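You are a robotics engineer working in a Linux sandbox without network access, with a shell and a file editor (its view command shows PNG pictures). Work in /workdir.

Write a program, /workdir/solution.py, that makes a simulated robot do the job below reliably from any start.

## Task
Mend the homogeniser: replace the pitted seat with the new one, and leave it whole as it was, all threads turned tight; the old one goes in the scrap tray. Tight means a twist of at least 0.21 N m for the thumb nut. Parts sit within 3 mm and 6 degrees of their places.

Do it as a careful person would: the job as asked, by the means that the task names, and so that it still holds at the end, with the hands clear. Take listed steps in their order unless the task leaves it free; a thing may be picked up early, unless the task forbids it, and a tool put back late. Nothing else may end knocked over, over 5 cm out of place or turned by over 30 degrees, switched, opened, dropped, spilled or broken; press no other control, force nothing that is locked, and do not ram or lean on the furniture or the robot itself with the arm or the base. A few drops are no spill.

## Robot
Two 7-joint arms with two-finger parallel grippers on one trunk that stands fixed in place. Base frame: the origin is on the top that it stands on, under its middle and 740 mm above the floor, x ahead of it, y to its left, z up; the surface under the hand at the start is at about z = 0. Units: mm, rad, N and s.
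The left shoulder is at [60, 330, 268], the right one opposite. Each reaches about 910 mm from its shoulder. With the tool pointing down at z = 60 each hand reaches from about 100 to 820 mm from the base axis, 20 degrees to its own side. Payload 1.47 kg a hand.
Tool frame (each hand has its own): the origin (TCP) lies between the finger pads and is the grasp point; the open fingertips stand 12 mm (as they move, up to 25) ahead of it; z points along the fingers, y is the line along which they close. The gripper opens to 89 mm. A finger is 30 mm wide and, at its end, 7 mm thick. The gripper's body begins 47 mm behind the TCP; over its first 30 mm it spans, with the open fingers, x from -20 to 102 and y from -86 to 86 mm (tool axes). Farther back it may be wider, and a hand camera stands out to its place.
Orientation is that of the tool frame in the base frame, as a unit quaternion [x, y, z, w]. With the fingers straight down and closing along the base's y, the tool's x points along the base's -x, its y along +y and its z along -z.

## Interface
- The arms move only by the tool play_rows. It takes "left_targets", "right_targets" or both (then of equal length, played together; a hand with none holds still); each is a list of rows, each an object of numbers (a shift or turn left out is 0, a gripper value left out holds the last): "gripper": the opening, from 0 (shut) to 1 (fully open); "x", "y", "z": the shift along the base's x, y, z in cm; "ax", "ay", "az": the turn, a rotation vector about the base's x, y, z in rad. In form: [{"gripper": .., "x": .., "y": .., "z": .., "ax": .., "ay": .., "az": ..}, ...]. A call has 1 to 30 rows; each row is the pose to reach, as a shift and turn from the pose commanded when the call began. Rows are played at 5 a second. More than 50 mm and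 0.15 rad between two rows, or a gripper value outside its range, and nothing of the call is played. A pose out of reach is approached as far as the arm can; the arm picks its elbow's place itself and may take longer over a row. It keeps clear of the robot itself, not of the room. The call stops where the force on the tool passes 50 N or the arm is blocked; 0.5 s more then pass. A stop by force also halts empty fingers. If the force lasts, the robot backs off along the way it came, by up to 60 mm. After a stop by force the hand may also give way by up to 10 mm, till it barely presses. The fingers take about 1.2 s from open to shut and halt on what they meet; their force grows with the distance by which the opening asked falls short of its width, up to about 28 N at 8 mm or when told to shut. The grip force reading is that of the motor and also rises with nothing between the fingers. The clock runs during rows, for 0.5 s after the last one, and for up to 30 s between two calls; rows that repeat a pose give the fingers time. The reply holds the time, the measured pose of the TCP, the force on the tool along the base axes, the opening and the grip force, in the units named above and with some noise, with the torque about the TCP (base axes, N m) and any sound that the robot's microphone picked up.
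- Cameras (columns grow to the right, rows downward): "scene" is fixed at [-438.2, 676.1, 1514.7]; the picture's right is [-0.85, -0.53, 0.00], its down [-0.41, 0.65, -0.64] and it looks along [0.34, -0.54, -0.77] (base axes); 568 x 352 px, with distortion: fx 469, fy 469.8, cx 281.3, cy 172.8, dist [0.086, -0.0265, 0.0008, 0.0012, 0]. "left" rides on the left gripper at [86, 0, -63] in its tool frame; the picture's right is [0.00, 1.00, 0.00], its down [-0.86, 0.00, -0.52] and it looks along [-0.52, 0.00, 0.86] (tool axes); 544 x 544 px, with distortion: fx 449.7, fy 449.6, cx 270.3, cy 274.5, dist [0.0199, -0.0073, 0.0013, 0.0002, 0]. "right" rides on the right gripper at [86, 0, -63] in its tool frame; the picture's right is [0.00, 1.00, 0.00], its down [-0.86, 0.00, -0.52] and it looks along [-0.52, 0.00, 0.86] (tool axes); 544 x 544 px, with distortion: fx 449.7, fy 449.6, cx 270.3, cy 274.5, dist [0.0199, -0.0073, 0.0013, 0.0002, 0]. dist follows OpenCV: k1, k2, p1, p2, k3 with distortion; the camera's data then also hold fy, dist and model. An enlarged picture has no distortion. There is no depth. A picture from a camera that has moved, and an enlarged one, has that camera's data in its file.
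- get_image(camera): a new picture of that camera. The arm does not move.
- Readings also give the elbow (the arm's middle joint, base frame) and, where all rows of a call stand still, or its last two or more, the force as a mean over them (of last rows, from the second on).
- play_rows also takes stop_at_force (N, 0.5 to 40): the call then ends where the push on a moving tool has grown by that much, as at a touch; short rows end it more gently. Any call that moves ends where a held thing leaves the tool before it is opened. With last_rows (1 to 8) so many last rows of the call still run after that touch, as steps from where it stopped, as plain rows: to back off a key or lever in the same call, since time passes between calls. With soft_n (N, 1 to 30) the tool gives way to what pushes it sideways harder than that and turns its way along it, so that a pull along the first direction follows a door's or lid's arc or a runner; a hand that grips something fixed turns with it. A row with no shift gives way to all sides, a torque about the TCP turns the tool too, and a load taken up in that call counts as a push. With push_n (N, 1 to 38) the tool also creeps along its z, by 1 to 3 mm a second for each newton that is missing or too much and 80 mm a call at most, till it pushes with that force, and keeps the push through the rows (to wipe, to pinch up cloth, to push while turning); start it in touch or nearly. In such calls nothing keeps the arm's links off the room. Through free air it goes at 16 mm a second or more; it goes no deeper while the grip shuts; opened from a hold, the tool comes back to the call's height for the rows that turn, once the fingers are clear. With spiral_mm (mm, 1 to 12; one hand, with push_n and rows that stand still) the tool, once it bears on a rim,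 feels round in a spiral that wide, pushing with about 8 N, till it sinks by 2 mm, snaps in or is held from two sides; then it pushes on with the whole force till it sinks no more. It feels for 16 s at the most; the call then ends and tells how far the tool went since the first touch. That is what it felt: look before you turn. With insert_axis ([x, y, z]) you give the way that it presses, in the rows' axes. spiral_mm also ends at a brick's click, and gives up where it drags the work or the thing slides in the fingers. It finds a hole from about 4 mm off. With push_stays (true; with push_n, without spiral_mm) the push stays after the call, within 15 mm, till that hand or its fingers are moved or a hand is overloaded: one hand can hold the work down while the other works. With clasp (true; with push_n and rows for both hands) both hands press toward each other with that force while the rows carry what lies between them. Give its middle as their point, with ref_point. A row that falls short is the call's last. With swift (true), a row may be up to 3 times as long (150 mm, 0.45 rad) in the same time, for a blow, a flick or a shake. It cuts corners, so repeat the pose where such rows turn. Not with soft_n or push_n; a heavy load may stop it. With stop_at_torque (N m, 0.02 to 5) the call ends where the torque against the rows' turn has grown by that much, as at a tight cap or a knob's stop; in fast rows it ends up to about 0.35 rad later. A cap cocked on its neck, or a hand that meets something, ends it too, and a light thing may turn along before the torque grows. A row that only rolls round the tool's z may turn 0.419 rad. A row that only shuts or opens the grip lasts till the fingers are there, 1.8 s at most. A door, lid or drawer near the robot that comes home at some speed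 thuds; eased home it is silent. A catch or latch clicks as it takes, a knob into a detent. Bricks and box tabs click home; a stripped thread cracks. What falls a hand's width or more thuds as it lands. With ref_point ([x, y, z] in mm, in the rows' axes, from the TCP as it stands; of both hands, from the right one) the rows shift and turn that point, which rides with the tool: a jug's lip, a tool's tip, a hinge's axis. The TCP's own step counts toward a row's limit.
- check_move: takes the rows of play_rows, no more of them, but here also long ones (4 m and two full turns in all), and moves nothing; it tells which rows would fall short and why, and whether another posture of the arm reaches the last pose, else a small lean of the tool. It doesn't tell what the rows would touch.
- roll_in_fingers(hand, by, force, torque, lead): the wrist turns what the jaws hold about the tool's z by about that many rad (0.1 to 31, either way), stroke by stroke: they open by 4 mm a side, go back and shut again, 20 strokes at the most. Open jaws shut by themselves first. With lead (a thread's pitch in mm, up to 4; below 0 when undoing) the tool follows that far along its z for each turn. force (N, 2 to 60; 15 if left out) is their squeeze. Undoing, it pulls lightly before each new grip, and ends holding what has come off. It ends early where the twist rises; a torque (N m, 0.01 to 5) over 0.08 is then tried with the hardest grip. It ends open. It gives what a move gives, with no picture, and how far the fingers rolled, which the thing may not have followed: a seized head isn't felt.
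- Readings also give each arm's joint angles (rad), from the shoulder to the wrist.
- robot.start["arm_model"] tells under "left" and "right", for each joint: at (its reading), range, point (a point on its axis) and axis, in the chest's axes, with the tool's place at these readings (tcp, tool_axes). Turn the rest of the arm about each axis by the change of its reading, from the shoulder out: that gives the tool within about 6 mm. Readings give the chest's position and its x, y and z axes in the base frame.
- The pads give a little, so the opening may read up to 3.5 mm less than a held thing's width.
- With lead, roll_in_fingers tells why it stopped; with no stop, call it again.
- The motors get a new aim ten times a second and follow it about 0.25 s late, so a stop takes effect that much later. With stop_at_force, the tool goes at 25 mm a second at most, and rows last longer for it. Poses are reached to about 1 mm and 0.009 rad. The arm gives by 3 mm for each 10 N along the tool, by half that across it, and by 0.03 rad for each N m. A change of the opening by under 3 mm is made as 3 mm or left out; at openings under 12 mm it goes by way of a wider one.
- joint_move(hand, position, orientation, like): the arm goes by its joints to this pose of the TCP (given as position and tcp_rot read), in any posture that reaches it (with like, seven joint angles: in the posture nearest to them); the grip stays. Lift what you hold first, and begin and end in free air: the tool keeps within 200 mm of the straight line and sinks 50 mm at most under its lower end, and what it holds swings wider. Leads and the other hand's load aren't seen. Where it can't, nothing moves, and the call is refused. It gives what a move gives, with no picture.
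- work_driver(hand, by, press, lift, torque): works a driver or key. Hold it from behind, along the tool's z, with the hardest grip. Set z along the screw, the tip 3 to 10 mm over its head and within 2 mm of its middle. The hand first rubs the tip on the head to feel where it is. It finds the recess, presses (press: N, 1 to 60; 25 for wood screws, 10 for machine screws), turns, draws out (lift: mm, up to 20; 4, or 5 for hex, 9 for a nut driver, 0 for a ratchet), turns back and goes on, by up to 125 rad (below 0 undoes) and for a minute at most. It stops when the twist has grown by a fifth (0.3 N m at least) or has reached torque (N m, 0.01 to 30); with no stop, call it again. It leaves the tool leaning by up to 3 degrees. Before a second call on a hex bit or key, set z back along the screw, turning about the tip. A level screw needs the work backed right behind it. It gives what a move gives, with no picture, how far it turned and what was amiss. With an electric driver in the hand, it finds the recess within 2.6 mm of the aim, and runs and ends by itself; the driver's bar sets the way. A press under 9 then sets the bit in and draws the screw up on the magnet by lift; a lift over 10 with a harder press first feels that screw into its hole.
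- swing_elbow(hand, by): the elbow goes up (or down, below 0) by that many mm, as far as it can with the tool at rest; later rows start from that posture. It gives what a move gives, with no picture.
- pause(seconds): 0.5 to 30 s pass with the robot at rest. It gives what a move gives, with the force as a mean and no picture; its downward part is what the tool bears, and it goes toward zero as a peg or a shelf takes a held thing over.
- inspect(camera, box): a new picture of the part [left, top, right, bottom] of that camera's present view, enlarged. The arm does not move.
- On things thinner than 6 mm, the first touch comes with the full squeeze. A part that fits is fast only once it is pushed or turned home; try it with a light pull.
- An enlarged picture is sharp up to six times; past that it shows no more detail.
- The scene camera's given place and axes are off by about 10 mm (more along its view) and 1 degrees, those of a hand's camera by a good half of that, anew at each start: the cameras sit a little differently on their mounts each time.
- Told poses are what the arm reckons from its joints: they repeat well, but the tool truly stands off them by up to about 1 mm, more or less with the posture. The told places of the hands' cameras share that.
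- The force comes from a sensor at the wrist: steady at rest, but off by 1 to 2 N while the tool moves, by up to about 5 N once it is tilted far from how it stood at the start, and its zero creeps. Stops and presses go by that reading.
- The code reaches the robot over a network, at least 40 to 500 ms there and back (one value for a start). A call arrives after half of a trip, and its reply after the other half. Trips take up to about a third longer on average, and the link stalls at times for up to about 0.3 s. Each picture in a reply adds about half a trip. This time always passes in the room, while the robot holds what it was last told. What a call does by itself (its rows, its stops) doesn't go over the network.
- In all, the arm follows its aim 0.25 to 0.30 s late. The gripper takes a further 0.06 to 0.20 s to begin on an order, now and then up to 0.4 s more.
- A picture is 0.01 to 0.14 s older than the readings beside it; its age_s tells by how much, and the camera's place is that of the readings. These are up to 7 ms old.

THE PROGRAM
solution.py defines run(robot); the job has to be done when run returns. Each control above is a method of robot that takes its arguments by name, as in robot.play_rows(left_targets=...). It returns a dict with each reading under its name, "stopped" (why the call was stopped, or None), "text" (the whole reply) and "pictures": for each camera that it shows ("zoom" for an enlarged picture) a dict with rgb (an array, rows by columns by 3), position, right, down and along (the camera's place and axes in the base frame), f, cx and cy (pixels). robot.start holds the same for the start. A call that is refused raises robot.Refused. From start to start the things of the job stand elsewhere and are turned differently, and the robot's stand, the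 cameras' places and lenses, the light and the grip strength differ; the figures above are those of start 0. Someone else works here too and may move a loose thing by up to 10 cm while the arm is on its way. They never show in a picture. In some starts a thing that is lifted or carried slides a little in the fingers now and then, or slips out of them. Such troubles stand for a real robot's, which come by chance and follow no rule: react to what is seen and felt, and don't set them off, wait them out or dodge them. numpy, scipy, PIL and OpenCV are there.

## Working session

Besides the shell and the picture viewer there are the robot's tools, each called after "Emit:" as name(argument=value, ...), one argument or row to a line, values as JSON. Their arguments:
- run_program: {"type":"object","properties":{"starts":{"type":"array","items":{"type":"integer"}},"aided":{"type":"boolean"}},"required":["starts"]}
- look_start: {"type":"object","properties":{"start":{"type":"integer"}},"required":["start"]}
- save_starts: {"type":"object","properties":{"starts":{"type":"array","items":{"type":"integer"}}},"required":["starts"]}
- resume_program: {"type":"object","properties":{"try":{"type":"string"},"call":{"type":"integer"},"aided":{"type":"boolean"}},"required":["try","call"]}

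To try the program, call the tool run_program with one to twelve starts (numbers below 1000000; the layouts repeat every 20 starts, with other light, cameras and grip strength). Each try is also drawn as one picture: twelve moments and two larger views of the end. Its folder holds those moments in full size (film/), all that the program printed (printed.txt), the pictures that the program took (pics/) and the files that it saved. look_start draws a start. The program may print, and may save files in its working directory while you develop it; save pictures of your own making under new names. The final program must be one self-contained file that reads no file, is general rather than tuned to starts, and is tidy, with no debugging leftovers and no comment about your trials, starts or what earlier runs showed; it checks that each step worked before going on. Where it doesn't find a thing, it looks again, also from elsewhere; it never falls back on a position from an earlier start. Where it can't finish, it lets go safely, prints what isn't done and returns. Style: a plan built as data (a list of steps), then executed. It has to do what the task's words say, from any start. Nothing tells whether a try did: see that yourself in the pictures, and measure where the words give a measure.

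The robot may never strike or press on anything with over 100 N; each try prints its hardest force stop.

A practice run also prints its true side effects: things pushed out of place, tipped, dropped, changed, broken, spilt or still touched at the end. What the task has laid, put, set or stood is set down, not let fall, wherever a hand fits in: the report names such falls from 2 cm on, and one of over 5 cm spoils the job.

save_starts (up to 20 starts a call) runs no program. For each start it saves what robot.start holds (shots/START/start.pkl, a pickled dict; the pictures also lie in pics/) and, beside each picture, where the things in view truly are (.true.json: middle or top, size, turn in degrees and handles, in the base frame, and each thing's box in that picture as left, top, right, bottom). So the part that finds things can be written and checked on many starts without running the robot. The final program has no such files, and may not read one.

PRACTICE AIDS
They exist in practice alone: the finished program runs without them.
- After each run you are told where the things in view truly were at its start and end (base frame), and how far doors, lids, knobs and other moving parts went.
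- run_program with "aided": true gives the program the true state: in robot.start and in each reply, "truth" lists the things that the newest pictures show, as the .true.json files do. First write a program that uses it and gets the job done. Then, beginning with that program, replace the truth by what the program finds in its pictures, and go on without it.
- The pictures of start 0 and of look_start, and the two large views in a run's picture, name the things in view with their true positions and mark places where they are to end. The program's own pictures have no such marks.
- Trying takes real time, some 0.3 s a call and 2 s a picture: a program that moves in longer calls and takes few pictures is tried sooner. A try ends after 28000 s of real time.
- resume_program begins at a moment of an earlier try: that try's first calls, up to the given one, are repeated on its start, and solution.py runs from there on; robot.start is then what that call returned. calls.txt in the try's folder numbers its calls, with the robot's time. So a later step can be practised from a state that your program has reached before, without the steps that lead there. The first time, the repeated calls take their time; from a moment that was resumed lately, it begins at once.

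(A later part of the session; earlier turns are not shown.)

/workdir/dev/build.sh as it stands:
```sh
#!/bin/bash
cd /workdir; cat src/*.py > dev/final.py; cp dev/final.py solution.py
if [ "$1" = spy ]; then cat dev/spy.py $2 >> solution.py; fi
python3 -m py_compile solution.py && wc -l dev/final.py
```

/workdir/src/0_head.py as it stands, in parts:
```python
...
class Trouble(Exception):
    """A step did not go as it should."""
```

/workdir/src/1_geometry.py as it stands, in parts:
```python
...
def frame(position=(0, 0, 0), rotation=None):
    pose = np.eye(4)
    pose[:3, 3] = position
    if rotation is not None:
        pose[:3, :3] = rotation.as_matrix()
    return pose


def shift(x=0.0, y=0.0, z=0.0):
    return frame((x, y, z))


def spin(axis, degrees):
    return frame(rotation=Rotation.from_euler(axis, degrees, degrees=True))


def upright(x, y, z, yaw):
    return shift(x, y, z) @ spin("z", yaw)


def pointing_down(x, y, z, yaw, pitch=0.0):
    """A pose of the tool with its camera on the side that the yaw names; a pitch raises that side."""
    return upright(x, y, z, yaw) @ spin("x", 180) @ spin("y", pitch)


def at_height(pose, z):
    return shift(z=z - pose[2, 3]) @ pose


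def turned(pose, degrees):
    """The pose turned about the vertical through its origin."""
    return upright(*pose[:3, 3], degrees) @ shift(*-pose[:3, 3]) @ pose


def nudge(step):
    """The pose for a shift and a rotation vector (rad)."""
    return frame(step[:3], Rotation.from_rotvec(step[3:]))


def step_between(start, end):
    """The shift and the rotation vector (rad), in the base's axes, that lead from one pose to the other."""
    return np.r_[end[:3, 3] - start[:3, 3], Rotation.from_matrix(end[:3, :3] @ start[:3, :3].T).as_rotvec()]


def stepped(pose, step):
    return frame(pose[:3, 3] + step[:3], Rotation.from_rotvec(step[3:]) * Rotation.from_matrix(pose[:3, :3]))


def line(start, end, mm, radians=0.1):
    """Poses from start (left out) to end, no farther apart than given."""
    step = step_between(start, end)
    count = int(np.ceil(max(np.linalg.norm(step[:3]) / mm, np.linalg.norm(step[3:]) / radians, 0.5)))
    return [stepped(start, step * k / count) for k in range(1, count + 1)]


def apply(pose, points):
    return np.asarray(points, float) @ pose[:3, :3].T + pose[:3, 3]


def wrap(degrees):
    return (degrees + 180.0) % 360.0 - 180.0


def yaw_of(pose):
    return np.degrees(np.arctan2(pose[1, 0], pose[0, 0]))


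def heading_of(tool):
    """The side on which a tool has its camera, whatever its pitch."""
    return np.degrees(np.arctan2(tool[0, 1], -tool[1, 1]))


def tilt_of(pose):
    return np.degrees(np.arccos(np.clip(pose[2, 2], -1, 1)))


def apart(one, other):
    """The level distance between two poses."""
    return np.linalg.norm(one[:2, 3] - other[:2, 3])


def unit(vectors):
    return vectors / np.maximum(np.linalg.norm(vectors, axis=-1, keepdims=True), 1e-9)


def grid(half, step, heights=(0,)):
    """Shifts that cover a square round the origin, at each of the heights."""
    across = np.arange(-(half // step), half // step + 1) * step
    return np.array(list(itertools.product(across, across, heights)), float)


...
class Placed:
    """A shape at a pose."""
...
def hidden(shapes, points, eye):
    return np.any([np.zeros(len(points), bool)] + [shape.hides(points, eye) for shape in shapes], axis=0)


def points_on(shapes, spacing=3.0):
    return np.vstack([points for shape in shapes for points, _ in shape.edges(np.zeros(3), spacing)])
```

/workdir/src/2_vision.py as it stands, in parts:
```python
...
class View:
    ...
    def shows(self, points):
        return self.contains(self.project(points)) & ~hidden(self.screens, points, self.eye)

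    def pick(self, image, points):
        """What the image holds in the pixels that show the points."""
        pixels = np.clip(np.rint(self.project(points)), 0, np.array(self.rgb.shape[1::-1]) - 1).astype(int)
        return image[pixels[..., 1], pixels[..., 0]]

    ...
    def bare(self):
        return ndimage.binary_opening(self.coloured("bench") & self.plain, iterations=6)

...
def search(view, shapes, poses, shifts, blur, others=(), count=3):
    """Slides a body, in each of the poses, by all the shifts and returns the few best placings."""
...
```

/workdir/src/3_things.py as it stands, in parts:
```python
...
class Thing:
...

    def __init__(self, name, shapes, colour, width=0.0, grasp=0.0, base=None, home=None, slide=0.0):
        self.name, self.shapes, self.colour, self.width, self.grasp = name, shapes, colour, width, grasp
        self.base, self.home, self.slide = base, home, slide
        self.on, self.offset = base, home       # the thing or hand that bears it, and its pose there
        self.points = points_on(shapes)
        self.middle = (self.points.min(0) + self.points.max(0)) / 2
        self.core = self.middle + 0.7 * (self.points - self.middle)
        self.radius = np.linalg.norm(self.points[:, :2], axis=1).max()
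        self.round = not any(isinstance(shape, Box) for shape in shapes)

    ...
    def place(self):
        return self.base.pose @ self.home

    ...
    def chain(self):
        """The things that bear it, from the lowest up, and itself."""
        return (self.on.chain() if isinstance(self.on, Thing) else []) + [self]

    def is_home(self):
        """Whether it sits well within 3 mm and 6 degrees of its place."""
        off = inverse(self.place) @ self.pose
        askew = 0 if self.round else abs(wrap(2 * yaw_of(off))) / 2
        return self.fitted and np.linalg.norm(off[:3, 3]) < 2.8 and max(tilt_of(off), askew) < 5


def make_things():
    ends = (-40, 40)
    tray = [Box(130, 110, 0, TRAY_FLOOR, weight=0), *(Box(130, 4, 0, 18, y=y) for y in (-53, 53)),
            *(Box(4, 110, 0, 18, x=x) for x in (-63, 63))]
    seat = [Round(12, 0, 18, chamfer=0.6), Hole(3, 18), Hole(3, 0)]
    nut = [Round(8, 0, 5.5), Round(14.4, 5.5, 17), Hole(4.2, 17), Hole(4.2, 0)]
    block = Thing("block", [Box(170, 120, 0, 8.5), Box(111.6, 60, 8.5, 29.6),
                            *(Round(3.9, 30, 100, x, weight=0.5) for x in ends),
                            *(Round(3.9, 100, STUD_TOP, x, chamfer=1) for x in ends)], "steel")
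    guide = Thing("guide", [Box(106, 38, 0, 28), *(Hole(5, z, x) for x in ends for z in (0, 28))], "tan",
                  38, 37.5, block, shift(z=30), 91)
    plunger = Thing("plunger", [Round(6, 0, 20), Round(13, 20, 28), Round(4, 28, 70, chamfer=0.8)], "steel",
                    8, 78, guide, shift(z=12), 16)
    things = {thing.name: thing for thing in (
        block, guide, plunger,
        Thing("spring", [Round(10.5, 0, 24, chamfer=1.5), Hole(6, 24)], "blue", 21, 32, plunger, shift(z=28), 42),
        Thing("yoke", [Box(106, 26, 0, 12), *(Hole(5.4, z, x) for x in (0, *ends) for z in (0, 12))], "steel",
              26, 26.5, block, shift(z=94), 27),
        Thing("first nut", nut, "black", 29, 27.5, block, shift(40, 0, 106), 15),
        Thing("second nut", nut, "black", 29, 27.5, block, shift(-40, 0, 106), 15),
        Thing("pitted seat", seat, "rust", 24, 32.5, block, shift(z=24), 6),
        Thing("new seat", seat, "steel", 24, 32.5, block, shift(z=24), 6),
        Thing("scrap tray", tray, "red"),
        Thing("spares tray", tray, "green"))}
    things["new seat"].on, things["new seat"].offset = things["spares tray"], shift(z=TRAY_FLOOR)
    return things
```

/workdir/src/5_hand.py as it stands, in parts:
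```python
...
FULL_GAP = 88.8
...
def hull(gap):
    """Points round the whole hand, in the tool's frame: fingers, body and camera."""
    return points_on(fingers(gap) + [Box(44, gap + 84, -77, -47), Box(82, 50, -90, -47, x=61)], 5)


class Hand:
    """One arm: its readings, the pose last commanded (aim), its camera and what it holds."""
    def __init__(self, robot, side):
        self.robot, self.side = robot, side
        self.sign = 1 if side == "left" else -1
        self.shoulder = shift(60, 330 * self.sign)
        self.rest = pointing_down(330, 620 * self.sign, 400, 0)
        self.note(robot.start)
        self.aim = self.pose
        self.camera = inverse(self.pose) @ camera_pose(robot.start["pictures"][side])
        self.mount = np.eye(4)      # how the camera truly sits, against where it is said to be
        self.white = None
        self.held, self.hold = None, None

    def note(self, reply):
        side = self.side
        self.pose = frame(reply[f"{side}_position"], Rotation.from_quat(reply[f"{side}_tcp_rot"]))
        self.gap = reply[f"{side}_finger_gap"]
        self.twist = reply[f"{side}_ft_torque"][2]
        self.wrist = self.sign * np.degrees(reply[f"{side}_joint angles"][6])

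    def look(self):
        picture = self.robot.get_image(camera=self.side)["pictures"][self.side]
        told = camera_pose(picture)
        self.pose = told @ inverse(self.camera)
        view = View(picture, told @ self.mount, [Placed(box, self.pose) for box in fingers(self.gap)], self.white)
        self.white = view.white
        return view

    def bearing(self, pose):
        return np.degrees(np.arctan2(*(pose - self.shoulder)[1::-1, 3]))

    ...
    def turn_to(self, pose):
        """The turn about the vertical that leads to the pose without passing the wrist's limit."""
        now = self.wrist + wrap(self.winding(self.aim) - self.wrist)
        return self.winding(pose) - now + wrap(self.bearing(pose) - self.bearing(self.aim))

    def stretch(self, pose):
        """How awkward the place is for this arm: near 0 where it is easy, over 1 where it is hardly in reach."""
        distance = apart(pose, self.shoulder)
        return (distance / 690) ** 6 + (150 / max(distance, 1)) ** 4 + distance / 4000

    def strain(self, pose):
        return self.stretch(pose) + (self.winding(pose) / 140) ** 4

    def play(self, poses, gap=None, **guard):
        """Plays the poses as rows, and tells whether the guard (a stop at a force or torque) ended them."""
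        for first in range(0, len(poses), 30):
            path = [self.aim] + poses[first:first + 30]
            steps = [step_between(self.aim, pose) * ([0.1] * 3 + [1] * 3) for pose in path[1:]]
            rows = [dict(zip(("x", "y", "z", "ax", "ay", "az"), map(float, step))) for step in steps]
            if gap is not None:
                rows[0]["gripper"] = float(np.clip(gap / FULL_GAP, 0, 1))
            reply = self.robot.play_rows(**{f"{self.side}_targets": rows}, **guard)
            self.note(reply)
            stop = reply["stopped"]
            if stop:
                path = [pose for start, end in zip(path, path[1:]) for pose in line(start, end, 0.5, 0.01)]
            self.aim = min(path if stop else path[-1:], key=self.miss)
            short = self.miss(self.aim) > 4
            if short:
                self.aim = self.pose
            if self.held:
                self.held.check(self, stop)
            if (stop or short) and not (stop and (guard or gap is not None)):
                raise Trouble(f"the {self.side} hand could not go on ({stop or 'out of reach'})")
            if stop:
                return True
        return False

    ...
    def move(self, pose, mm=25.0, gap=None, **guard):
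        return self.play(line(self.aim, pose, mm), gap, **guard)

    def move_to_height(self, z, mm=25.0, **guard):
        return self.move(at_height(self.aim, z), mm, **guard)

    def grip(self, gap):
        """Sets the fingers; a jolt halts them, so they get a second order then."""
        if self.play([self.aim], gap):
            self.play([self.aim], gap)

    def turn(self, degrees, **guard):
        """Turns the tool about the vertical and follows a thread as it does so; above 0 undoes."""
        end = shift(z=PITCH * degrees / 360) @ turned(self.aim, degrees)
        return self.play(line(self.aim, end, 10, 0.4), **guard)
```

```bash
cd /workdir && cut -c1-700 runs/012_start6/log.txt | grep -v "^    homog" | head -50
```

```text
16.0 move r p=[222.1, -162.0, 133.1] e=[-179.89    0.11    0.  ] F=[0.0, -0.1, 0.2] T=[0.02, 0.0, 0.0] gap=44.4 gf=0.1  
17.0 pause r p=[222.6, -161.5, 132.9] e=[-179.89    0.23    0.  ] F=[0.0, 0.0, 0.3] T=[0.0, -0.01, 0.0] gap=44.4 gf=0.2  
18.4 grip r p=[222.6, -161.1, 132.7] e=[180.     0.23  -0.11] F=[-0.1, 1.1, 0.2] T=[0.02, -0.01, -0.01] gap=30.0 gf=28.3  
    thumb nut [224.0, -81.0, 114.0] -91.0 0 [106.0, 123.0] [30.0, 30.0, 17.0]
    thumb nut [222.0, -161.0, 114.0] -91.0 0 [106.0, 123.0] [30.0, 30.0, 17.0]
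undo
0.5:-0.30 1.7:-0.22 2.9:-0.24 3.8:-0.25 5.2:-0.24 6.2:-0.24 7.6:-0.24 8.8:-0.21 10.1:-0.17 11.1:-0.18 12.4:-0.20 13.6:-0.17 14.5:-0.16 15.7:-0.17 16.9:-0.13 18.1:-0.11 19.2:-0.17 20.3:-0.15 21.7:-0.12 22.7:-0.13 24.0:-0.10 25.0:-0.12 26.2:-0.06 27.2:-0.07 28.6:-0.05 
48.3 end r p=[222.6, -161.0, 132.7] e=[-151.4    0.     0. ] F=[0.0, 0.4, 0.1] T=[-0.03, 0.0, -0.05] gap=29.6 gf=27.6  
    thumb nut [224.0, -81.0, 114.0] -91.0 0 [106.0, 123.0] [30.0, 30.0, 17.0]
    thumb nut [222.0, -161.0, 114.0] -67.0 0 [106.0, 123.0] [30.0, 30.0, 17.0]
34.3:-0.01 39.8:-0.01 45.8:-0.02 51.4:-0.01 57.4:-0.01 62.9:-0.01 
55.5 end r p=[222.6, -161.0, 132.8] e=[-117.07    0.      0.  ] F=[0.2, 0.0, 0.2] T=[-0.02, 0.0, -0.01] gap=29.6 gf=28.0  
    thumb nut [224.0, -81.0, 114.0] -91.0 0 [106.0, 123.0] [30.0, 30.0, 17.0]
    thumb nut [222.0, -161.0, 115.0] -33.0 0 [106.0, 123.0] [30.0, 30.0, 17.0]
tighten
60.2:0.03 57.5:0.03 54.5:0.01 51.8:0.03 48.7:0.02 46.1:0.02 43.3:0.02 40.2:0.01 37.3:0.03 34.4:0.02 31.7:0.04 29.0:0.08 26.2:0.11 23.1:0.15 20.4:0.18 17.5:0.18 15.1:0.20 11.9:0.29 9.4:0.31 
78.2 end r p=[222.6, -161.0, 132.6] e=[-170.6     0.11    0.01] F=[0.1, -0.2, 0.2] T=[-0.01, -0.01, 0.31] gap=29.6 gf=28.0  
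    thumb nut [224.0, -81.0, 114.0] -91.0 0 [106.0, 123.0] [30.0, 30.0, 17.0]
    thumb nut [222.0, -161.0, 114.0] -86.0 0 [106.0, 123.0] [30.0, 30.0, 17.0]
hold
9.3:0.25 9.3:0.24 9.2:0.18 9.2:0.18 
83.1 end r p=[222.6, -161.0, 132.6] e=[-170.82    0.11    0.01] F=[-0.1, 0.1, 0.1] T=[-0.04, -0.03, 0.18] gap=29.6 gf=28.1  
    thumb nut [224.0, -81.0, 114.0] -91.0 0 [106.0, 123.0] [30.0, 30.0, 17.0]
    thumb nut [222.0, -161.0, 114.0] -86.0 0 [106.0, 123.0] [30.0, 30.0, 17.0]
regrip
84.4 grip r p=[222.6, -161.0, 132.6] e=[-171.28    0.23    0.02] F=[0.0, 0.1, 0.1] T=[-0.01, -0.01, 0.0] gap=39.6 gf=0.0  
85.7 grip r p=[222.6, -161.0, 132.6] e=[-171.28    0.11    0.01] F=[0.0, 0.1, 0.2] T=[-0.02, 0.01, -0.01] gap=29.6 gf=28.0  
8.6:0.24 8.1:0.27 7.6:0.29 7.0:0.25 6.5:0.26 5.7:0.31 5.3:0.29 4.7:0.26 4.2:0.26 3.7:0.35 
97.6 end r p=[222.6, -161.0, 132.6] e=[-176.33    0.11    0.  ] F=[0.2, -0.2, 0.4] T=[-0.02, -0.01, 0.35] gap=29.6 gf=28.3  
    thumb nut [224.0, -81.0, 114.0] -91.0 0 [106.0, 123.0] [30.0, 30.0, 17.0]
    thumb nut [222.0, -161.0, 114.0] -91.0 0 [106.0, 123.0] [30.0, 30.0, 17.0]
98.9 grip r p=[222.6, -161.1, 133.2] e=[-177.02    0.11    0.  ] F=[-0.1, 0.4, 0.2] T=[-0.05, -0.02, 0.0] gap=39.6 gf=0.0  
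100.3 grip r p=[222.6, -161.0, 133.2] e=[-177.02    0.11    0.  ] F=[-0.2, 0.2, 0.3] T=[-0.03, -0.03, -0.01] gap=29.6 gf=28.2  
undo
3.1:-0.20 3.7:-0.26 4.2:-0.26 4.8:-0.26 5.4:-0.26 6.0:-0.27 6.5:-0.26 7.1:-0.28 7.7:-0.29 8.3:-0.26 8.9:-0.23 9.5:-0.21 10.1:-0.24 10.8:-0.20 
117.0 end r p=[222.6, -161.1, 132.9] e=[-169.22   -0.09   -0.24] F=[0.2, 0.4, 0.2] T=[-0.01, 0.04, -0.2] gap=29.6 gf=27.7  
    thumb nut [224.0, -81.0, 114.0] -91.0 0 [106.0, 123.0] [30.0, 30.0, 17.0]
    thumb nut [222.0, -161.0, 114.0] -89.0 0 [106.0, 123.0] [30.0, 30.0, 17.0]
22.3:-0.10 33.5:-0.21 45.2:0.00 
120.6 end r p=[222.5, -161.1, 132.4] e=[-134.82   -0.21   -0.09] F=[0.0, 0.0, 0.4] T=[-0.03, 0.0, 0.0] gap=28.0 gf=28.3  
    thumb nut [224.0, -81.0, 114.0] -91.0 0 [106.0, 123.0] [30.0, 30.0, 17.0]
    thumb nut [222.0, -161.0, 114.0] -66.0 0 [106.0, 123.0] [30.0, 30.0, 17.0]
guarded 0.05 rows
121.8 guarded r p=[222.5, -161.1, 132.4] e=[-138.16   -0.07   -0.15] F=[-0.4, 0.0, 0.5] T=[-0.05, -0.02, -0.12] gap=28.0 gf=27.7 stopped in row 3 (right hand): the torque grew by the amount 
41.9:-0.08 41.9:-0.06 
124.2 end r p=[222.5, -161.1, 132.4] e=[-138.06   -0.07   -0.15] F=[-0.4, 0.2, 0.2] T=[-0.02, -0.05, -0.06] gap=28.0 gf=27.7  
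    thumb nut [224.0, -81.0, 114.0] -91.0 0 [106.0, 123.0] [30.0, 30.0, 17.0]
    thumb nut [222.0, -161.0, 114.0] -69.0 0 [106.0, 123.0] [30.0, 30.0, 17.0]
125.5 grip r p=[222.5, -161.1, 132.4] e=[-138.06   -0.17   -0.19] F=[-0.2, 0.2, 0.1] T=[-0.03, -0.02, 0.0] gap=39.6 gf=0.0  
126.9 grip r p=[222.5, -161.1, 132.4] e=[-138.06   -0.07   -0.15] F=[-0.1, 0.2, 0.3] T=[-0.05, -0.02, 0.0] gap=28.0 gf=27.9  
```

```bash
cd /workdir && cat > src/4_scene.py <<'E'
# ------------------------------------------------------------------------------------------------ the scene

SURE = 0.5      # the least score for which a thing counts as seen


class Scene:
    """Where the things are believed to be, and the ways to check that against a view."""

    def __init__(self):
        self.things = make_things()
        self.trays = [self.things["scrap tray"], self.things["spares tray"]]
        self.dead_ends = []     # places where a closer look did not bear out a find

    def known(self):
        return [thing for thing in self.things.values() if thing.chain()[0].offset is not None]

    def load(self, thing):
        """The thing and all that it bears."""
        return [other for other in self.things.values() if thing in other.chain()]

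    def besides(self, thing):
        return [other for other in self.known() if thing not in other.chain()]

    def whole(self, thing):
        """The shapes of the thing and of all that it bears, in its frame."""
        return thing.shapes + [Placed(shape, other.offset) for other in self.things.values() if other.on is thing
                               for shape in self.whole(other)]

    def tray_at(self, pose):
        return next((tray for tray in self.trays if tray.offset is not None
                     and (np.abs(inverse(tray.pose) @ pose)[:2, 3] < (61, 51)).all()), None)

    def recognise(self, view, thing, poses, shifts, leeway, blur=1.5, axes=np.eye(4), with_load=False):
        """The best fit to the thing's edges and colour near any of the poses, and its score (0 to 1)."""
        shapes = self.whole(thing) if with_load else thing.shapes
        others = [Placed(shape, other.pose) for other in (self.besides(thing) if with_load else self.known())
                  if other is not thing for shape in other.shapes]
        coloured, best = view.coloured(thing.colour), (None, 0.0)
        for pose in search(view, shapes, poses, shifts, blur, others):
            pose, support = fit([view], shapes, pose, leeway, others, 2 + 2 * blur, axes)
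            core = apply(pose, thing.core)
            core = core[view.shows(core) & ~hidden(others, core, view.eye)]
            share = view.pick(coloured, core).sum() / max(len(core), 1)
            best = max(best, (pose, support * min(1.0, share / 0.5)), key=lambda item: item[1])
        return best

    def confirm(self, view, thing):
        """Looks for the thing close to where it is believed to be, and notes its pose if it is there."""
        turns, axes = (0,) if thing.round else (0, -3, 3), np.eye(4)
        if isinstance(thing.on, Hand):
            axes, middle = thing.on.pose, shift(*thing.middle)
            poses = [thing.pose @ middle @ spin("y", pitch) @ inverse(middle) for pitch in (0, -5, 5, -10, 10)]
            shifts = apply(axes, grid(8, 1, (-0.6, 0.6))[:, (0, 2, 1)]) - axes[:3, 3]
            leeway = (3, 1, 1, 0, 2, 0 if thing.round else 0.5)
        elif thing.fitted:
            poses = [thing.place @ shift(z=z) for z in np.arange(0, thing.slide + 3, 6)]
            shifts, leeway = grid(0, 1, range(-3, 3)), (0.1, 0.1, 3, 0, 0, 0) if thing.round else (1, 1, 3, 1, 1, 1)
        else:
            poses, shifts = [turned(thing.pose, turn) for turn in turns], grid(10, 1)
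            leeway = (3, 3, 0, 0, 0, max(turns))
        pose, score = self.recognise(view, thing, poses, shifts, leeway, axes=axes)
        if score > SURE:
            thing.put(pose, thing.on)
        return score > SURE

    def discover(self, views, thing):
        """Looks for the thing all over the views, and notes the likeliest pose, if there is any."""
        step = 6 if thing.radius > 70 else 3
        before = 0 if thing.offset is None else yaw_of(thing.pose)
        poses = [spin("z", before + turn) for turn in ((0,) if thing.round else range(-90, 90, 6))]
        taken = self.dead_ends + [other.pose for other in self.besides(thing) if other not in self.trays]
        finds = [(None, 0.0)]
        for view in views:
            spots = grid(500, step) + (*view.eye[:2], 0)
            likely = ndimage.binary_closing(view.coloured(thing.colour) & ~view.bare(), iterations=2 * step)
            spots = spots[view.pick(likely, spots + thing.middle) & view.shows(spots + thing.middle)]
            for pose in taken:
                spots = spots[np.linalg.norm(spots[:, :2] - pose[:2, 3], axis=1) > 15]
            leeway = (8, 8, 0, 0, 0, 0 if thing.round else 5)
            if thing.width:
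                spots[:, 2] = [TRAY_FLOOR if self.tray_at(shift(*spot)) else 0 for spot in spots]
            else:
                leeway = (8, 8, 5, 0.5, 0.5, 5)
            finds.append(self.recognise(view, thing, poses, spots, leeway, step / 2, with_load=True))
        pose, score = max(finds, key=lambda item: item[1])
        if score > 0.8 * SURE:
            tray = self.tray_at(pose) if thing.width else None
            thing.put(upright(*pose[:2, 3], TRAY_FLOOR if tray else 0, yaw_of(pose)), tray)
        return score > 0.8 * SURE


class Bench:
    """A map of the bench from above. Whatever has not been seen to be bare counts as tall."""

    CELL = 4.0
    TALL = 270.0
    ROBOT = ((0, 0), (60, 330), (60, -330))     # the post and the feet of the arms

    def __init__(self):
        x, y = np.meshgrid(np.arange(-300, 900, self.CELL), np.arange(-1000, 1000, self.CELL), indexing="ij")
        self.cells = np.dstack([x, y, 0 * x])
        self.bare = np.zeros(x.shape, bool)

    def index(self, points):
        cells = np.rint((points[..., :2] - self.cells[0, 0, :2]) / self.CELL)
        return np.clip(cells, 0, np.array(self.bare.shape) - 1).astype(np.int32)

    def under(self, points):
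        corners = cv2.convexHull(np.ascontiguousarray(self.index(points)[:, ::-1]))
        return cv2.fillConvexPoly(np.zeros(self.bare.shape, np.uint8), corners, 1) > 0

    def learn(self, views, things):
        """Notes what the views show to be bare; the known things and their shadows stand on bare bench, too."""
        cells = self.cells.reshape(-1, 3)
        for view in views:
            self.bare |= (view.shows(cells) & view.pick(view.bare(), cells)).reshape(self.bare.shape)
        for thing in things:
            self.bare |= ndimage.distance_transform_edt(~self.under(apply(thing.pose, thing.points))) * self.CELL < 40
        self.bare = ~ndimage.binary_opening(~self.bare, iterations=3, border_value=1)
        for middle in self.ROBOT:
            self.bare &= np.linalg.norm(self.cells[..., :2] - middle, axis=2) > 68

    def heights(self, things, margin=0.0):
        """How high things stand in each cell, or within the margin of it."""
        ground = np.where(self.bare, 0, self.TALL)
        for thing in things:
            for shape in thing.shapes:
                points = apply(thing.pose, points_on([shape], 10))
                ground = np.maximum(ground, self.under(points) * points[:, 2].max())
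        return ndimage.maximum_filter(ground, 2 * int(margin / self.CELL) + 1)

    def lowest(self, ground, body, pose):
        """The height of the pose at which the body (points in its frame) would touch down."""
        points = apply(pose, body)
        return pose[2, 3] + (ground[tuple(self.index(points).T)] - points[:, 2]).max()

    def spots(self, things, room):
        """Places with so much bare bench round them."""
        free = ndimage.distance_transform_edt(self.heights(things) == 0) * self.CELL > room
        return self.cells[::5, ::5][free[::5, ::5]]


E
python3 - <<'E'
import re
s=open('/workdir/src/5_hand.py').read()
s=s.replace('''        self.held, self.hold = None, None
''','''        self.held = None
''')
s=s.replace('''            if self.held:
                self.held.check(self, stop)
''','''            if self.held and ("left the tool" in (stop or "") or abs(self.gap - self.held.width) > 5):
                raise Trouble(f"the {self.let_go().name} slipped out of the fingers")
''')
s=s.replace('''    def turn(self, degrees''','''    def seize(self, thing):
        """Takes note that the shut fingers hold the thing; they have centred it and turned it their way."""
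        if not -4 < self.gap - thing.width < 2.5:
            raise Trouble(f"the fingers missed the {thing.name}")
        x, _, z = (inverse(self.pose) @ thing.pose)[:3, 3]
        about = 0 if thing.round or abs(wrap(yaw_of(thing.pose) - heading_of(self.pose))) < 90 else 180
        self.held = thing
        thing.put(self.pose @ shift(x, 0, z) @ spin("x", 180) @ spin("z", about), self)

    def let_go(self):
        """Takes note that the thing has left the fingers: down onto its base if it was over it, else the bench."""
        thing, self.held = self.held, None
        if apart(thing.pose, thing.place) < 5:
            thing.put(thing.place, thing.base)
        else:
            thing.put(upright(*thing.pose[:2, 3], 0, yaw_of(thing.pose)))
        return thing

    def roll(self, **order):
        """Lets the robot turn what the fingers hold, and returns why it stopped."""
        reply = self.robot.roll_in_fingers(hand=self.side, **order)
        self.note(reply)
        self.aim = pointing_down(*self.aim[:2, 3], self.pose[2, 3], heading_of(self.pose))
        self.aim, wanted = self.pose, self.aim
        self.move(wanted)
        return reply["stopped"] or ""

    def turn(self, degrees''')
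open('/workdir/src/5_hand.py','w').write(s)
E
cat > src/6_job.py <<'E'
# ------------------------------------------------------------------------------------------------ the job

CLEARANCE = 25.0    # kept under the hand and what it holds on the way
STROKE = 170.0      # of the wrist, in turning a nut
TIGHT = 0.38        # N m

# Places of the TCP, with y to the hand's own side, from which it looks over the bench.
SURVEY = ((330, 470, 420), (300, 130, 420))
# Shifts from the block, heights, and turns of the wrist, from which a camera's mount is measured.
CALIBRATION = ((0, 0, 240, 0), (0, 0, 200, 65), (-30, 30, 260, 30), (0, 0, 200, -65), (20, -20, 180, -20))
# Shifts that are tried in turn where a part does not slide home.
FEEL = ((0, 0), (0, 0), (0.8, 0), (-0.8, 0), (0, 0.8), (0, -0.8), (1.6, 0), (-1.6, 0), (0, 1.6), (0, -1.6))


class Job:
    def __init__(self, robot):
        self.scene, self.bench = Scene(), Bench()
        self.things, self.block = self.scene.things, self.scene.things["block"]
        self.hands = [Hand(robot, side) for side in ("left", "right")]
        self.hand = self.hands[0]       # the one at work; the other one rests

    # ---- getting about

    def use(self, hand):
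        if hand is not self.hand:
            self.travel(self.hand.rest)
            self.hand = hand

    def handiest(self, *poses):
        return min(self.hands, key=lambda hand: sum(map(hand.stretch, poses)) + 0.05 * (hand is not self.hand))

    def travel(self, goal, gap=None):
        """Takes the hand to the goal by the lowest of a few ways round and over what stands on the bench."""
        hand, held = self.hand, self.hand.held
        start, turn, body = hand.aim, hand.turn_to(goal), hull(max(hand.gap, gap or 0))
        if held:
            load = [apply(inverse(hand.pose) @ thing.pose, thing.points[::3]) for thing in self.scene.load(held)]
            body = np.vstack([body, *load])
        ground = self.bench.heights(self.scene.besides(held), margin=12)
        step = step_between(start, turned(goal, -turn))
        share = np.linspace(0, 1, 2 + int(max(np.linalg.norm(step[:2]) / 20, abs(turn) / 8)))
        aside = np.cross(unit(step[:3] * (1, 1, 0)), (0, 0, 1)) * np.sin(np.pi * share)[:, None]
        ways = []
        for bend, turning in itertools.product((0, -70, 70, -150, 150), (share, share * 2, share * 2 - 1)):
            way = [shift(*bend * side) @ turned(stepped(start, step * part), turn * np.clip(done, 0, 1))
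                   for part, side, done in zip(share, aside, turning)]
            levels = np.array([self.bench.lowest(ground, body, pose) + CLEARANCE for pose in way])
            if not held:
                levels = np.maximum(levels, [pose[2, 3] for pose in way])
            levels = ndimage.grey_closing(ndimage.maximum_filter1d(levels, 3), 9, mode="nearest")
            cost = levels.mean() + levels.max() / 2 + abs(bend) / 5 + 50 * max(map(hand.stretch, way))
            ways.append((cost, [at_height(pose, z) for pose, z in zip(way, levels)]))
        way = min(ways, key=lambda item: item[0])[1]
        way[0] = at_height(way[0], max(way[0][2, 3], start[2, 3]))
        way[-1] = at_height(way[-1], max(way[-1][2, 3], goal[2, 3]))
        way = [start, *way, goal]
        hand.play([pose for one, other in zip(way, way[1:]) if np.abs(one - other).max() > 1e-6
                   for pose in line(one, other, 25 if held else 45)], gap)

    def effort(self, thing):
        """A measure of how ill a pose of the tool suits the arm, and the room round the thing."""
        ground = self.bench.heights(self.scene.besides(thing.chain()[0]), margin=8)
        body = hull(thing.width + 20)
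        return lambda tool: self.hand.strain(tool) + max(0, self.bench.lowest(ground, body, tool) - tool[2, 3]) / 40

    def best_grip(self, thing):
        """The pose in which to take the thing; on the block, the fingers must pass beside the studs."""
        turns = range(0, 360, 30 if thing.round and not thing.fitted else 180)
        x, y, z = thing.pose[:3, 3]
        return min((pointing_down(x, y, z + thing.grasp, yaw_of(thing.pose) + turn) for turn in turns),
                   key=self.effort(thing))

    # ---- finding things

    def find(self, thing, gap=None):
        """Brings the hand over the thing, and makes sure of its pose and of those of the things that bear it."""
        self.scene.dead_ends = []
        for attempt in range(5):
            under = self.block if self.block in thing.chain() else thing
            top = max(apply(other.pose, other.points)[:, 2].max() for other in self.scene.load(under))
            station = at_height(self.best_grip(under), max(top + 68, 130, 2.2 * under.radius))
            self.travel(station, gap)
            view = self.hand.look()
            missing = next((link for link in thing.chain() if not self.scene.confirm(view, link)), None)
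            if missing is None:
                return
            if attempt:
                self.scene.dead_ends.append(missing.pose)
            self.hunt(missing, view)
        raise Trouble(f"the {thing.name} is not where it seemed to be")

    def hunt(self, thing, view):
        """Looks for a thing that is not where it was, in the given view and then from ever farther off."""
        (x, y), side = thing.pose[:2, 3], self.hand.sign
        stations = [(x - 40, y, 300), (x - 40, y + 150, 420), (x - 40, y - 150, 420),
                    *((ahead, side * aside, z) for ahead, aside, z in SURVEY)]
        while not self.scene.discover([view], thing):
            if not stations:
                raise Trouble(f"the {thing.name} is nowhere to be seen")
            x, y, z = stations.pop(0)
            self.travel(pointing_down(max(x, 200), y, z, 0, 25), FULL_GAP)
            view = self.hand.look()

    # ---- taking and placing

    def lower(self, z, force):
        """Goes down towards the height till the hand meets that force, and returns by how much it fell short."""
        self.hand.move_to_height(z, 4, stop_at_force=force)
        return self.hand.pose[2, 3] - z

    def reach_for(self, thing, grip):
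        """Brings the open fingers down round the thing."""
        hand, root = self.hand, thing.chain()[0]
        top = max(apply(other.pose, other.points)[:, 2].max() for other in self.scene.load(root))
        hand.move(at_height(grip, hand.aim[2, 3]), gap=thing.width + 18)
        hand.move_to_height(min(top + 35, hand.aim[2, 3]))
        if self.lower(grip[2, 3], 6) > 2.5:
            raise Trouble(f"the fingers met something on their way to the {thing.name}")

    def lift(self):
        """Draws the held thing straight up till it is free of the block or the bench."""
        hand, thing = self.hand, self.hand.held
        free = STUD_TOP + 8 if apart(thing.pose, self.block.pose) < 60 else 30
        if hand.move_to_height(hand.aim[2, 3] + max(0, free - thing.pose[2, 3]), 5, stop_at_force=15):
            raise Trouble(f"the {thing.name} caught on something as it was lifted")

    def take(self, thing):
        """Picks up a thing that has just been found."""
        self.reach_for(thing, self.best_grip(thing))
        self.hand.grip(0)
        self.hand.seize(thing)
        self.lift()

    def tool_for(self, pose, turns=(0,)):
        """The pose of the tool that brings the held thing to the pose; a round thing may be turned, too."""
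        thing = self.hand.held
        return min((pose @ spin("z", turn) @ inverse(thing.offset) for turn in (turns if thing.round else (0,))),
                   key=self.effort(thing))

    def release(self):
        hand = self.hand
        thing = hand.let_go()
        hand.grip(thing.width + 18)
        hand.move_to_height(hand.aim[2, 3] + 40, 12)
        return thing

    def lay(self, pose):
        """Sets the held thing down at the pose."""
        hand, thing = self.hand, self.hand.held
        tool = self.tool_for(pose, range(0, 360, 30))
        self.travel(shift(z=CLEARANCE + 5) @ tool)
        standing = tool @ thing.offset
        self.scene.confirm(hand.look(), thing)
        tool = standing @ inverse(thing.offset)
        hand.move(shift(z=12) @ tool, 8, stop_at_force=4)
        if self.lower(tool[2, 3] - 5, 3) > 5 + 6:
            raise Trouble(f"something is in the way where the {thing.name} is to stand")
        self.release()
        thing.put(standing, self.scene.tray_at(standing))

    def free_spot(self, near):
        """A pose on the bare bench, close to the given one, where the held thing can stand and be taken again."""
        thing, effort = self.hand.held, self.effort(self.hand.held)
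        spots = self.bench.spots(self.scene.besides(thing), max(thing.radius + 25, 55))
        spots = spots[np.argsort(np.linalg.norm(spots - near[:3, 3], axis=1))[:150]]
        poses = [upright(*spot, yaw_of(thing.pose)) for spot in spots]
        if not poses:
            raise Trouble(f"there is no room on the bench for the {thing.name}")
        return min(poses, key=lambda pose: effort(pose @ inverse(thing.offset)) + apart(pose, near) / 200)

    def fetch(self, thing, goal):
        """Picks up the thing with a hand that can take it to the goal; the other may first bring it nearer."""
        self.use(self.handiest(thing.pose, thing.pose, goal))
        self.find(thing, thing.width + 18)
        self.take(thing)
        if self.hand.stretch(goal) > 1.4:
            self.lay(self.free_spot(shift(250)))
            self.use(self.handiest(goal))
            self.find(thing, thing.width + 18)
            self.take(thing)

    def slide_home(self):
        """Lines the held part up over its place, by eye, and lowers it as far as it goes by itself."""
        hand, thing = self.hand, self.hand.held
        rest = THREAD_START if "nut" in thing.name else thing.place[2, 3]
        turns = range(0, 360, 30 if "nut" in thing.name else 180)
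        about = yaw_of(inverse(thing.place) @ self.tool_for(thing.place, turns) @ thing.offset)

        def over(x=0.0, y=0.0):
            return at_height(thing.place, STUD_TOP + 7) @ shift(x, y) @ spin("z", about) @ inverse(thing.offset)

        self.travel(over())
        for offset in FEEL:
            for _ in range(3):
                view = hand.look()
                if not (self.scene.confirm(view, self.block) and self.scene.confirm(view, thing)):
                    raise Trouble(f"the {thing.name} and the block cannot be seen in line")
                miss = step_between(hand.pose, over(*offset))
                if np.linalg.norm(miss[:2]) < 0.35 and np.linalg.norm(miss[3:]) < 0.008:
                    break
                hand.move(stepped(hand.aim, miss), 4)
            start = hand.aim[2, 3]
            self.lower(start - (thing.pose[2, 3] - rest) - 4, 8)
            if thing.pose[2, 3] < rest + 2.5:
                return
            hand.move_to_height(start, 10)
        raise Trouble(f"the {thing.name} does not slide home")

    # ---- turning nuts

    def meet(self, nut):
        """Brings the open fingers round a nut that has just been found; returns the middle of the wrist's strokes."""
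        hand, effort = self.hand, self.effort(nut)
        x, y, z = nut.pose[:3, 3]
        ahead = pointing_down(x, y, z + nut.grasp, hand.bearing(nut.pose))
        middle = min((turned(ahead, turn) for turn in range(-60, 61, 15)),
                     key=lambda pose: sum(effort(turned(pose, STROKE * part)) for part in np.linspace(-0.5, 0.5, 7)))
        self.travel(at_height(middle, hand.aim[2, 3]))
        self.reach_for(nut, middle)
        return heading_of(middle)

    def regrip(self, nut, heading):
        hand = self.hand
        hand.play(line(hand.aim, turned(hand.aim, wrap(heading - heading_of(hand.aim))), 10, 0.4))
        hand.grip(0)
        if abs(hand.gap - nut.width) > 4:
            raise Trouble(f"the fingers missed the {nut.name}")

    def wind(self, nut, rise):
        """Turns a nut, stroke by stroke, so that it rises or sinks by so much, or till it meets a stop."""
        middle, degrees = self.meet(nut), 360 * rise / PITCH
        strokes = int(np.ceil(abs(degrees) / STROKE))
        for _ in range(strokes):
            self.regrip(nut, middle - degrees / strokes / 2)
            stopped = self.hand.turn(degrees / strokes, **({"stop_at_torque": 0.15} if rise < 0 else {}))
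            self.hand.grip(nut.width + 12)
            if stopped:
                break
        self.regrip(nut, middle) if rise >= 0 else None

    # ---- the steps of the plan

    def survey(self):
        """Looks over the bench with both hands, and finds the block and the trays."""
        views = []
        for hand in self.hands:
            hand.move_to_height(420, 40)
        for self.hand in self.hands:
            for ahead, aside, z in SURVEY[::-1]:
                self.travel(pointing_down(ahead, aside * self.hand.sign, z, 0, 25), FULL_GAP)
                views.append(self.hand.look())
            self.travel(self.hand.rest)
        for thing in (self.block, *self.scene.trays):
            if not self.scene.discover(views, thing):
                raise Trouble(f"the {thing.name} is nowhere to be seen")
        self.bench.learn(views, self.scene.known())

    def calibrate(self, which):
        """Measures how a hand's camera sits on its mount, from views of the block from several sides."""
        nearer = self.handiest(self.block.pose)
        self.use(nearer if which == "nearer" else next(hand for hand in self.hands if hand is not nearer))
        hand, block, sightings = self.hand, self.block, []
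        for x, y, z, turn in CALIBRATION:
            self.travel(pointing_down(*block.pose[:2, 3] + (x, y), z, hand.bearing(block.pose) + turn))
            view = hand.look()
            pose, score = self.scene.recognise(view, block, [block.pose], grid(20, 2.5, (-9, 0, 9)),
                                               (8, 8, 8, 2, 2, 3), 2, with_load=True)
            if score > SURE:
                sightings.append((view.pose, pose))
            elif not sightings:
                self.hunt(block, view)
        if len(sightings) < 4:
            raise Trouble("the block cannot be made out from all sides")
        change, pose = hand_eye(sightings, block.points[::8], block.pose)
        hand.mount = hand.mount @ change
        block.put(pose)

    def unscrew(self, name):
        nut = self.things[name]
        self.use(self.handiest(nut.pose))
        self.find(nut, nut.width + 18)
        if nut.fitted:
            self.wind(nut, max(0, THREAD_START - 1 - nut.pose[2, 3]))
            if not any("come off" in self.hand.roll(by=-12, lead=-PITCH, force=25) for _ in range(4)):
                raise Trouble(f"the {name} does not come off")
            nut.put(at_height(nut.pose, self.hand.pose[2, 3] - nut.grasp), self.block)
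            self.hand.seize(nut)
            self.lift()
            self.lay(self.free_spot(self.block.pose))
            self.find(nut)

    def take_off(self, name):
        thing = self.things[name]
        self.use(self.handiest(thing.pose))
        self.find(thing, thing.width + 18)
        if thing.fitted:
            self.take(thing)
            self.lay(self.free_spot(self.block.pose))
            self.find(thing)

    def scrap(self, name):
        thing, tray = self.things[name], self.things["scrap tray"]
        self.use(self.handiest(tray.pose))
        self.find(tray)
        self.fetch(thing, tray.pose)
        self.lay(tray.pose @ shift(z=TRAY_FLOOR))
        self.find(thing)
        if thing.on is not tray:
            raise Trouble(f"the {name} is not in the {tray.name}")

    def fit(self, name):
        thing = self.things[name]
        if thing.fitted:
            self.use(self.handiest(thing.pose))
            self.find(thing, thing.width + 18)
        if not (thing.fitted if "nut" in name else thing.is_home()):
            self.fetch(thing, thing.place)
            self.slide_home()
            self.release()
            self.find(thing)
        if not (thing.fitted if "nut" in name else thing.is_home()):
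            raise Trouble(f"the {name} does not sit right")

    def run_down(self, name):
        """Screws a nut down to its own height and no farther, so that the yoke stays level on the spring."""
        nut = self.things[name]
        self.use(self.handiest(nut.pose))
        for _ in range(5):
            self.find(nut, nut.width + 18)
            proud = nut.pose[2, 3] - nut.place[2, 3]
            if not nut.fitted:
                break
            if proud < 0.7:
                return
            self.wind(nut, 0.2 - proud)
        raise Trouble(f"the {name} does not run down its thread")

    def tighten(self, name):
        nut, hand = self.things[name], self.hand
        self.find(nut, nut.width + 18)
        middle = self.meet(nut)
        for _ in range(6):
            self.regrip(nut, middle + STROKE / 2)
            gone, step, twists = 0.0, 1.5, []
            while gone < STROKE:
                hand.turn(-step)
                gone, twists = gone + step, twists + [hand.twist]
                if twists[-1] > TIGHT or len(twists) >= 10 and min(twists[-10:]) > 0.7 * TIGHT:
                    hand.grip(nut.width + 18)
                    return
                step = 1.5 if twists[-1] > 0.22 else 4 if twists[-1] > 0.07 else min(2 * step, 15)
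            hand.grip(nut.width + 12)
        raise Trouble(f"the {name} does not get tight")

    def inspect(self, *names):
        for name in names:
            thing = self.things[name]
            self.use(self.handiest(thing.pose))
            self.find(thing)
            if not thing.is_home():
                raise Trouble(f"the {name} does not sit right")

    # ---- after a trouble, and at the end

    def free_hand(self):
        """Sets down what the hand holds, opens it and draws it up."""
        hand, thing = self.hand, self.hand.held
        if thing and apart(thing.pose, thing.place) < 5 and thing.pose[2, 3] < STUD_TOP:
            self.lower(hand.aim[2, 3] - (thing.pose[2, 3] - thing.place[2, 3]), 5)
            self.release()
        elif thing:
            self.lay(self.free_spot(thing.pose))
        else:
            hand.grip(min(max(hand.gap + 12, 40), FULL_GAP))
        hand.move_to_height(max(hand.aim[2, 3], 190), 12)

    def stand_clear(self):
        self.travel(self.hand.rest)


E
cat > src/7_plan.py <<'E'
# ------------------------------------------------------------------------------------------------ the plan

PLAN = [
    ("survey",),
    ("calibrate", "farther"),
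    ("calibrate", "nearer"),
    ("unscrew", "first nut"),
    ("unscrew", "second nut"),
    ("take_off", "yoke"),
    ("take_off", "guide"),
    ("scrap", "pitted seat"),
    ("fit", "new seat"),
    ("fit", "guide"),
    ("fit", "plunger"),
    ("fit", "spring"),
    ("fit", "yoke"),
    ("fit", "second nut"),
    ("fit", "first nut"),
    ("run_down", "first nut"),
    ("run_down", "second nut"),
    ("tighten", "second nut"),
    ("tighten", "first nut"),
    ("tighten", "second nut"),
    ("inspect", "yoke", "first nut", "second nut"),
]
TRIES = 5


def run(robot):
    job = Job(robot)

    def attempt(action, *names):
        try:
            getattr(job, action)(*names)
            return True
        except (Trouble, robot.Refused) as trouble:
            print(f"{action.replace('_', ' ')} {', '.join(names)}: {trouble}")
            return False

    def perform(step):
        for _ in range(TRIES):
            if attempt(*step):
                return True
            any(attempt("free_hand") for _ in range(TRIES))
        return False

    left = list(itertools.dropwhile(perform, PLAN))
    attempt("stand_clear")
    print("Not done: " + "; ".join(" ".join(step) for step in left) if left else "The homogeniser is mended.")
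E
cat >> src/2_vision.py <<'E'
def hand_eye(sightings, points, guess):
    """From pairs of a camera's pose and the pose at which it saw an upright body on the bench, works out
    the change of the camera's pose on its mount, and the body's pose, with which they all agree."""

    def unpack(values):
        return nudge(values[:6]), guess @ upright(values[6], values[7], 0, values[8])

    def image(camera, pose):
        local = apply(inverse(camera) @ pose, points)
        return 450 * local[:, :2] / local[:, 2:]

    def misses(values):
        change, pose = unpack(values)
        pixels = [image(camera @ change, pose) - image(camera, seen) for camera, seen in sightings]
        return np.r_[np.ravel(pixels) / np.sqrt(len(points)), values[:3] / 20, values[3:6] / 0.04]

    return unpack(optimize.least_squares(misses, np.zeros(9), x_scale=[1] * 3 + [0.01] * 3 + [1] * 3).x)


E
cat > dev/spy.py <<'E'


# ---------------- spy (development only)
import builtins, pickle, time as _time, traceback
_LOG = open('log.txt', 'w'); _SHOTS = []; _S = dict(t=0, truth={}, job=None, read=None)
def log(*a): builtins.print(f"{_S['t']:6.1f}", *a, file=_LOG, flush=True)
def print(*a): log('PRINT', *a); builtins.print(f"{_S['t']:.0f}", *a)
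def _f(p): return f"({p[0,3]:.1f},{p[1,3]:.1f},{p[2,3]:.1f} y{yaw_of(p):.1f} t{tilt_of(p):.1f})"
_NAMES = {'block': 'homogeniser block', 'guide': 'valve guide', 'plunger': 'valve plunger', 'spring': 'valve spring', 'first nut': 'thumb nut', 'second nut': 'thumb nut'}
def _true(thing, pose):
    L = _S['truth'].get(_NAMES.get(thing.name, thing.name))
    if not L or pose is None: return ''
    c = apply(pose, thing.middle); t = min(L, key=lambda t: np.linalg.norm(c - t['centre']))
    return f"err {np.round(c - t['centre'], 1)} true yaw {t['yaw']} tilt {t['tilt']}"
class _Spy:
    def __init__(s, r): s.r = r; s.start = r.start; s.Refused = r.Refused; s.n = 0
    def __getattr__(s, name):
        def call(**kw):
            r = getattr(s.r, name)(**kw); s.n += 1
            if r.get('truth'):
                for n in {t['name'] for t in r['truth']}: _S['truth'][n] = [t for t in r['truth'] if t['name'] == n]
            if 'time' in r: _S['t'] = r['time']
            if name != 'get_image':
                h = kw.get('hand') or ('left' if 'left_targets' in kw else 'right'); rows = kw.get(h + '_targets', [])
                P = frame(r[h + '_position'], Rotation.from_quat(r[h + '_tcp_rot']))
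                extra = [l[:170] for l in r['text'].split('\n') if l.strip() and not l.startswith(('time', 'left_', 'right_', 'chest', 'left joints', 'right joints', 'stopped', 'stops so'))]
                log(f"  #{s.n} {h[0]} {name[:4]}{len(rows)} {r[h+'_position']} h{heading_of(P):.0f} F{r[h+'_contact_force']} Tz{r[h+'_ft_torque'][2]} g{r[h+'_finger_gap']}", (r['stopped'] or '')[:90], extra or '')
            else: _S['pic'] = r['pictures'][kw['camera']]
            return r
        return call
def _wrap(cls, name, after=None, before=None):
    old = getattr(cls, name)
    def new(self, *a, **k):
        if before: before(self, *a, **k)
        out = old(self, *a, **k)
        if after: after(self, out, *a, **k)
        return out
    setattr(cls, name, new)
def _looked(hand, view):
    job = _S['job']
    _SHOTS.append(dict(tag=_S.get('step', ''), hand=hand.side, pic=_S['pic'], cam=view.pose, tool=hand.pose, gap=hand.gap, white=view.white, truth=dict(_S['truth']), t=_S['t'], fits=[],
        belief={t.name: (getattr(t.on, 'name', None) if not isinstance(t.on, Hand) else 'HAND', t.pose) for t in job.scene.known()}))
    log(f"  look {len(_SHOTS)-1}")
def _recognised(scene, out, view, thing, *a, **k):
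    _SHOTS[-1]['fits'].append((thing.name, *out))
    log(f"    see {thing.name} {out[1]:.2f}", '' if out[0] is None else _f(out[0]), _true(thing, out[0]), 'HELD' if isinstance(thing.on, Hand) else '')
_wrap(Hand, 'look', _looked); _wrap(Scene, 'recognise', _recognised)
_wrap(Job, '__init__', lambda job, *a: _S.update(job=job))
for _n in {s[0] for s in PLAN} | {'free_hand'}:
    _wrap(Job, _n, before=lambda job, *a, _n=_n: (_S.update(step=f"{_n} {' '.join(a)}"), log('STEP', _n, *a, f"cpu {_time.process_time():.0f}")))
_wrap(Job, 'calibrate', lambda job, *a: log('mount', job.hand.side, np.round(step_between(np.eye(4), job.hand.mount) * ([1]*3 + [57.3]*3), 2), _f(job.block.pose)))
_run = run
def run(robot):
    try: _run(_Spy(robot))
    except Exception: print(traceback.format_exc()[-900:])
    finally: pickle.dump(_SHOTS, open('log.pkl', 'wb'))
E
dev/build.sh spy
```

```text
1203 dev/final.py
```

```bash
cd /workdir && python3 - <<'E'
def sub(f,a,b):
    s=open(f).read(); assert s.count(a)==1,(f,a,s.count(a)); open(f,'w').write(s.replace(a,b))
J='src/6_job.py'
sub(J,'''        for hand in self.hands:
            hand.move_to_height(420, 40)
        for self.hand in self.hands:
            for ahead, aside, z in SURVEY[::-1]:
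                self.travel(pointing_down(ahead, aside * self.hand.sign, z, 0, 25), FULL_GAP)
                views.append(self.hand.look())
            self.travel(self.hand.rest)
''','''        for hand in self.hands[::-1]:
            self.use(hand)
            for ahead, aside, z in SURVEY:
                self.travel(pointing_down(ahead, aside * hand.sign, z, 0, 25), FULL_GAP)
                views.append(hand.look())
''')
sub(J,'SURVEY = ((330, 470, 420), (300, 130, 420))','SURVEY = ((300, 130, 420), (330, 470, 420))')
sub(J,'''            station = at_height(self.best_grip(under), max(top + 68, 130, 2.2 * under.radius))
            self.travel(station, gap)
''','''            height = max(top + 68, 130, 2.2 * under.radius) if under is not self.block else 190
            self.travel(pointing_down(*under.pose[:2, 3], height, heading_of(self.best_grip(thing))), gap)
''')
sub(J,'''        hand.move(at_height(grip, hand.aim[2, 3]), gap=thing.width + 18)
''','''        self.travel(at_height(grip, hand.aim[2, 3]), thing.width + 18)
''')
sub(J,'''        self.travel(at_height(middle, hand.aim[2, 3]))
''','')
sub(J,'''        self.regrip(nut, middle) if rise >= 0 else None
''','')
T='src/3_things.py'
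sub(T,'width=0.0, grasp=0.0','width=0.0, grasp=130.0')
H='src/5_hand.py'
sub(H,'''        self.aim = pointing_down(*self.aim[:2, 3], self.pose[2, 3], heading_of(self.pose))
        self.aim, wanted = self.pose, self.aim
        self.move(wanted)
''','''        self.aim = self.pose
''')
E
dev/build.sh spy
```

```text
1197 dev/final.py
```

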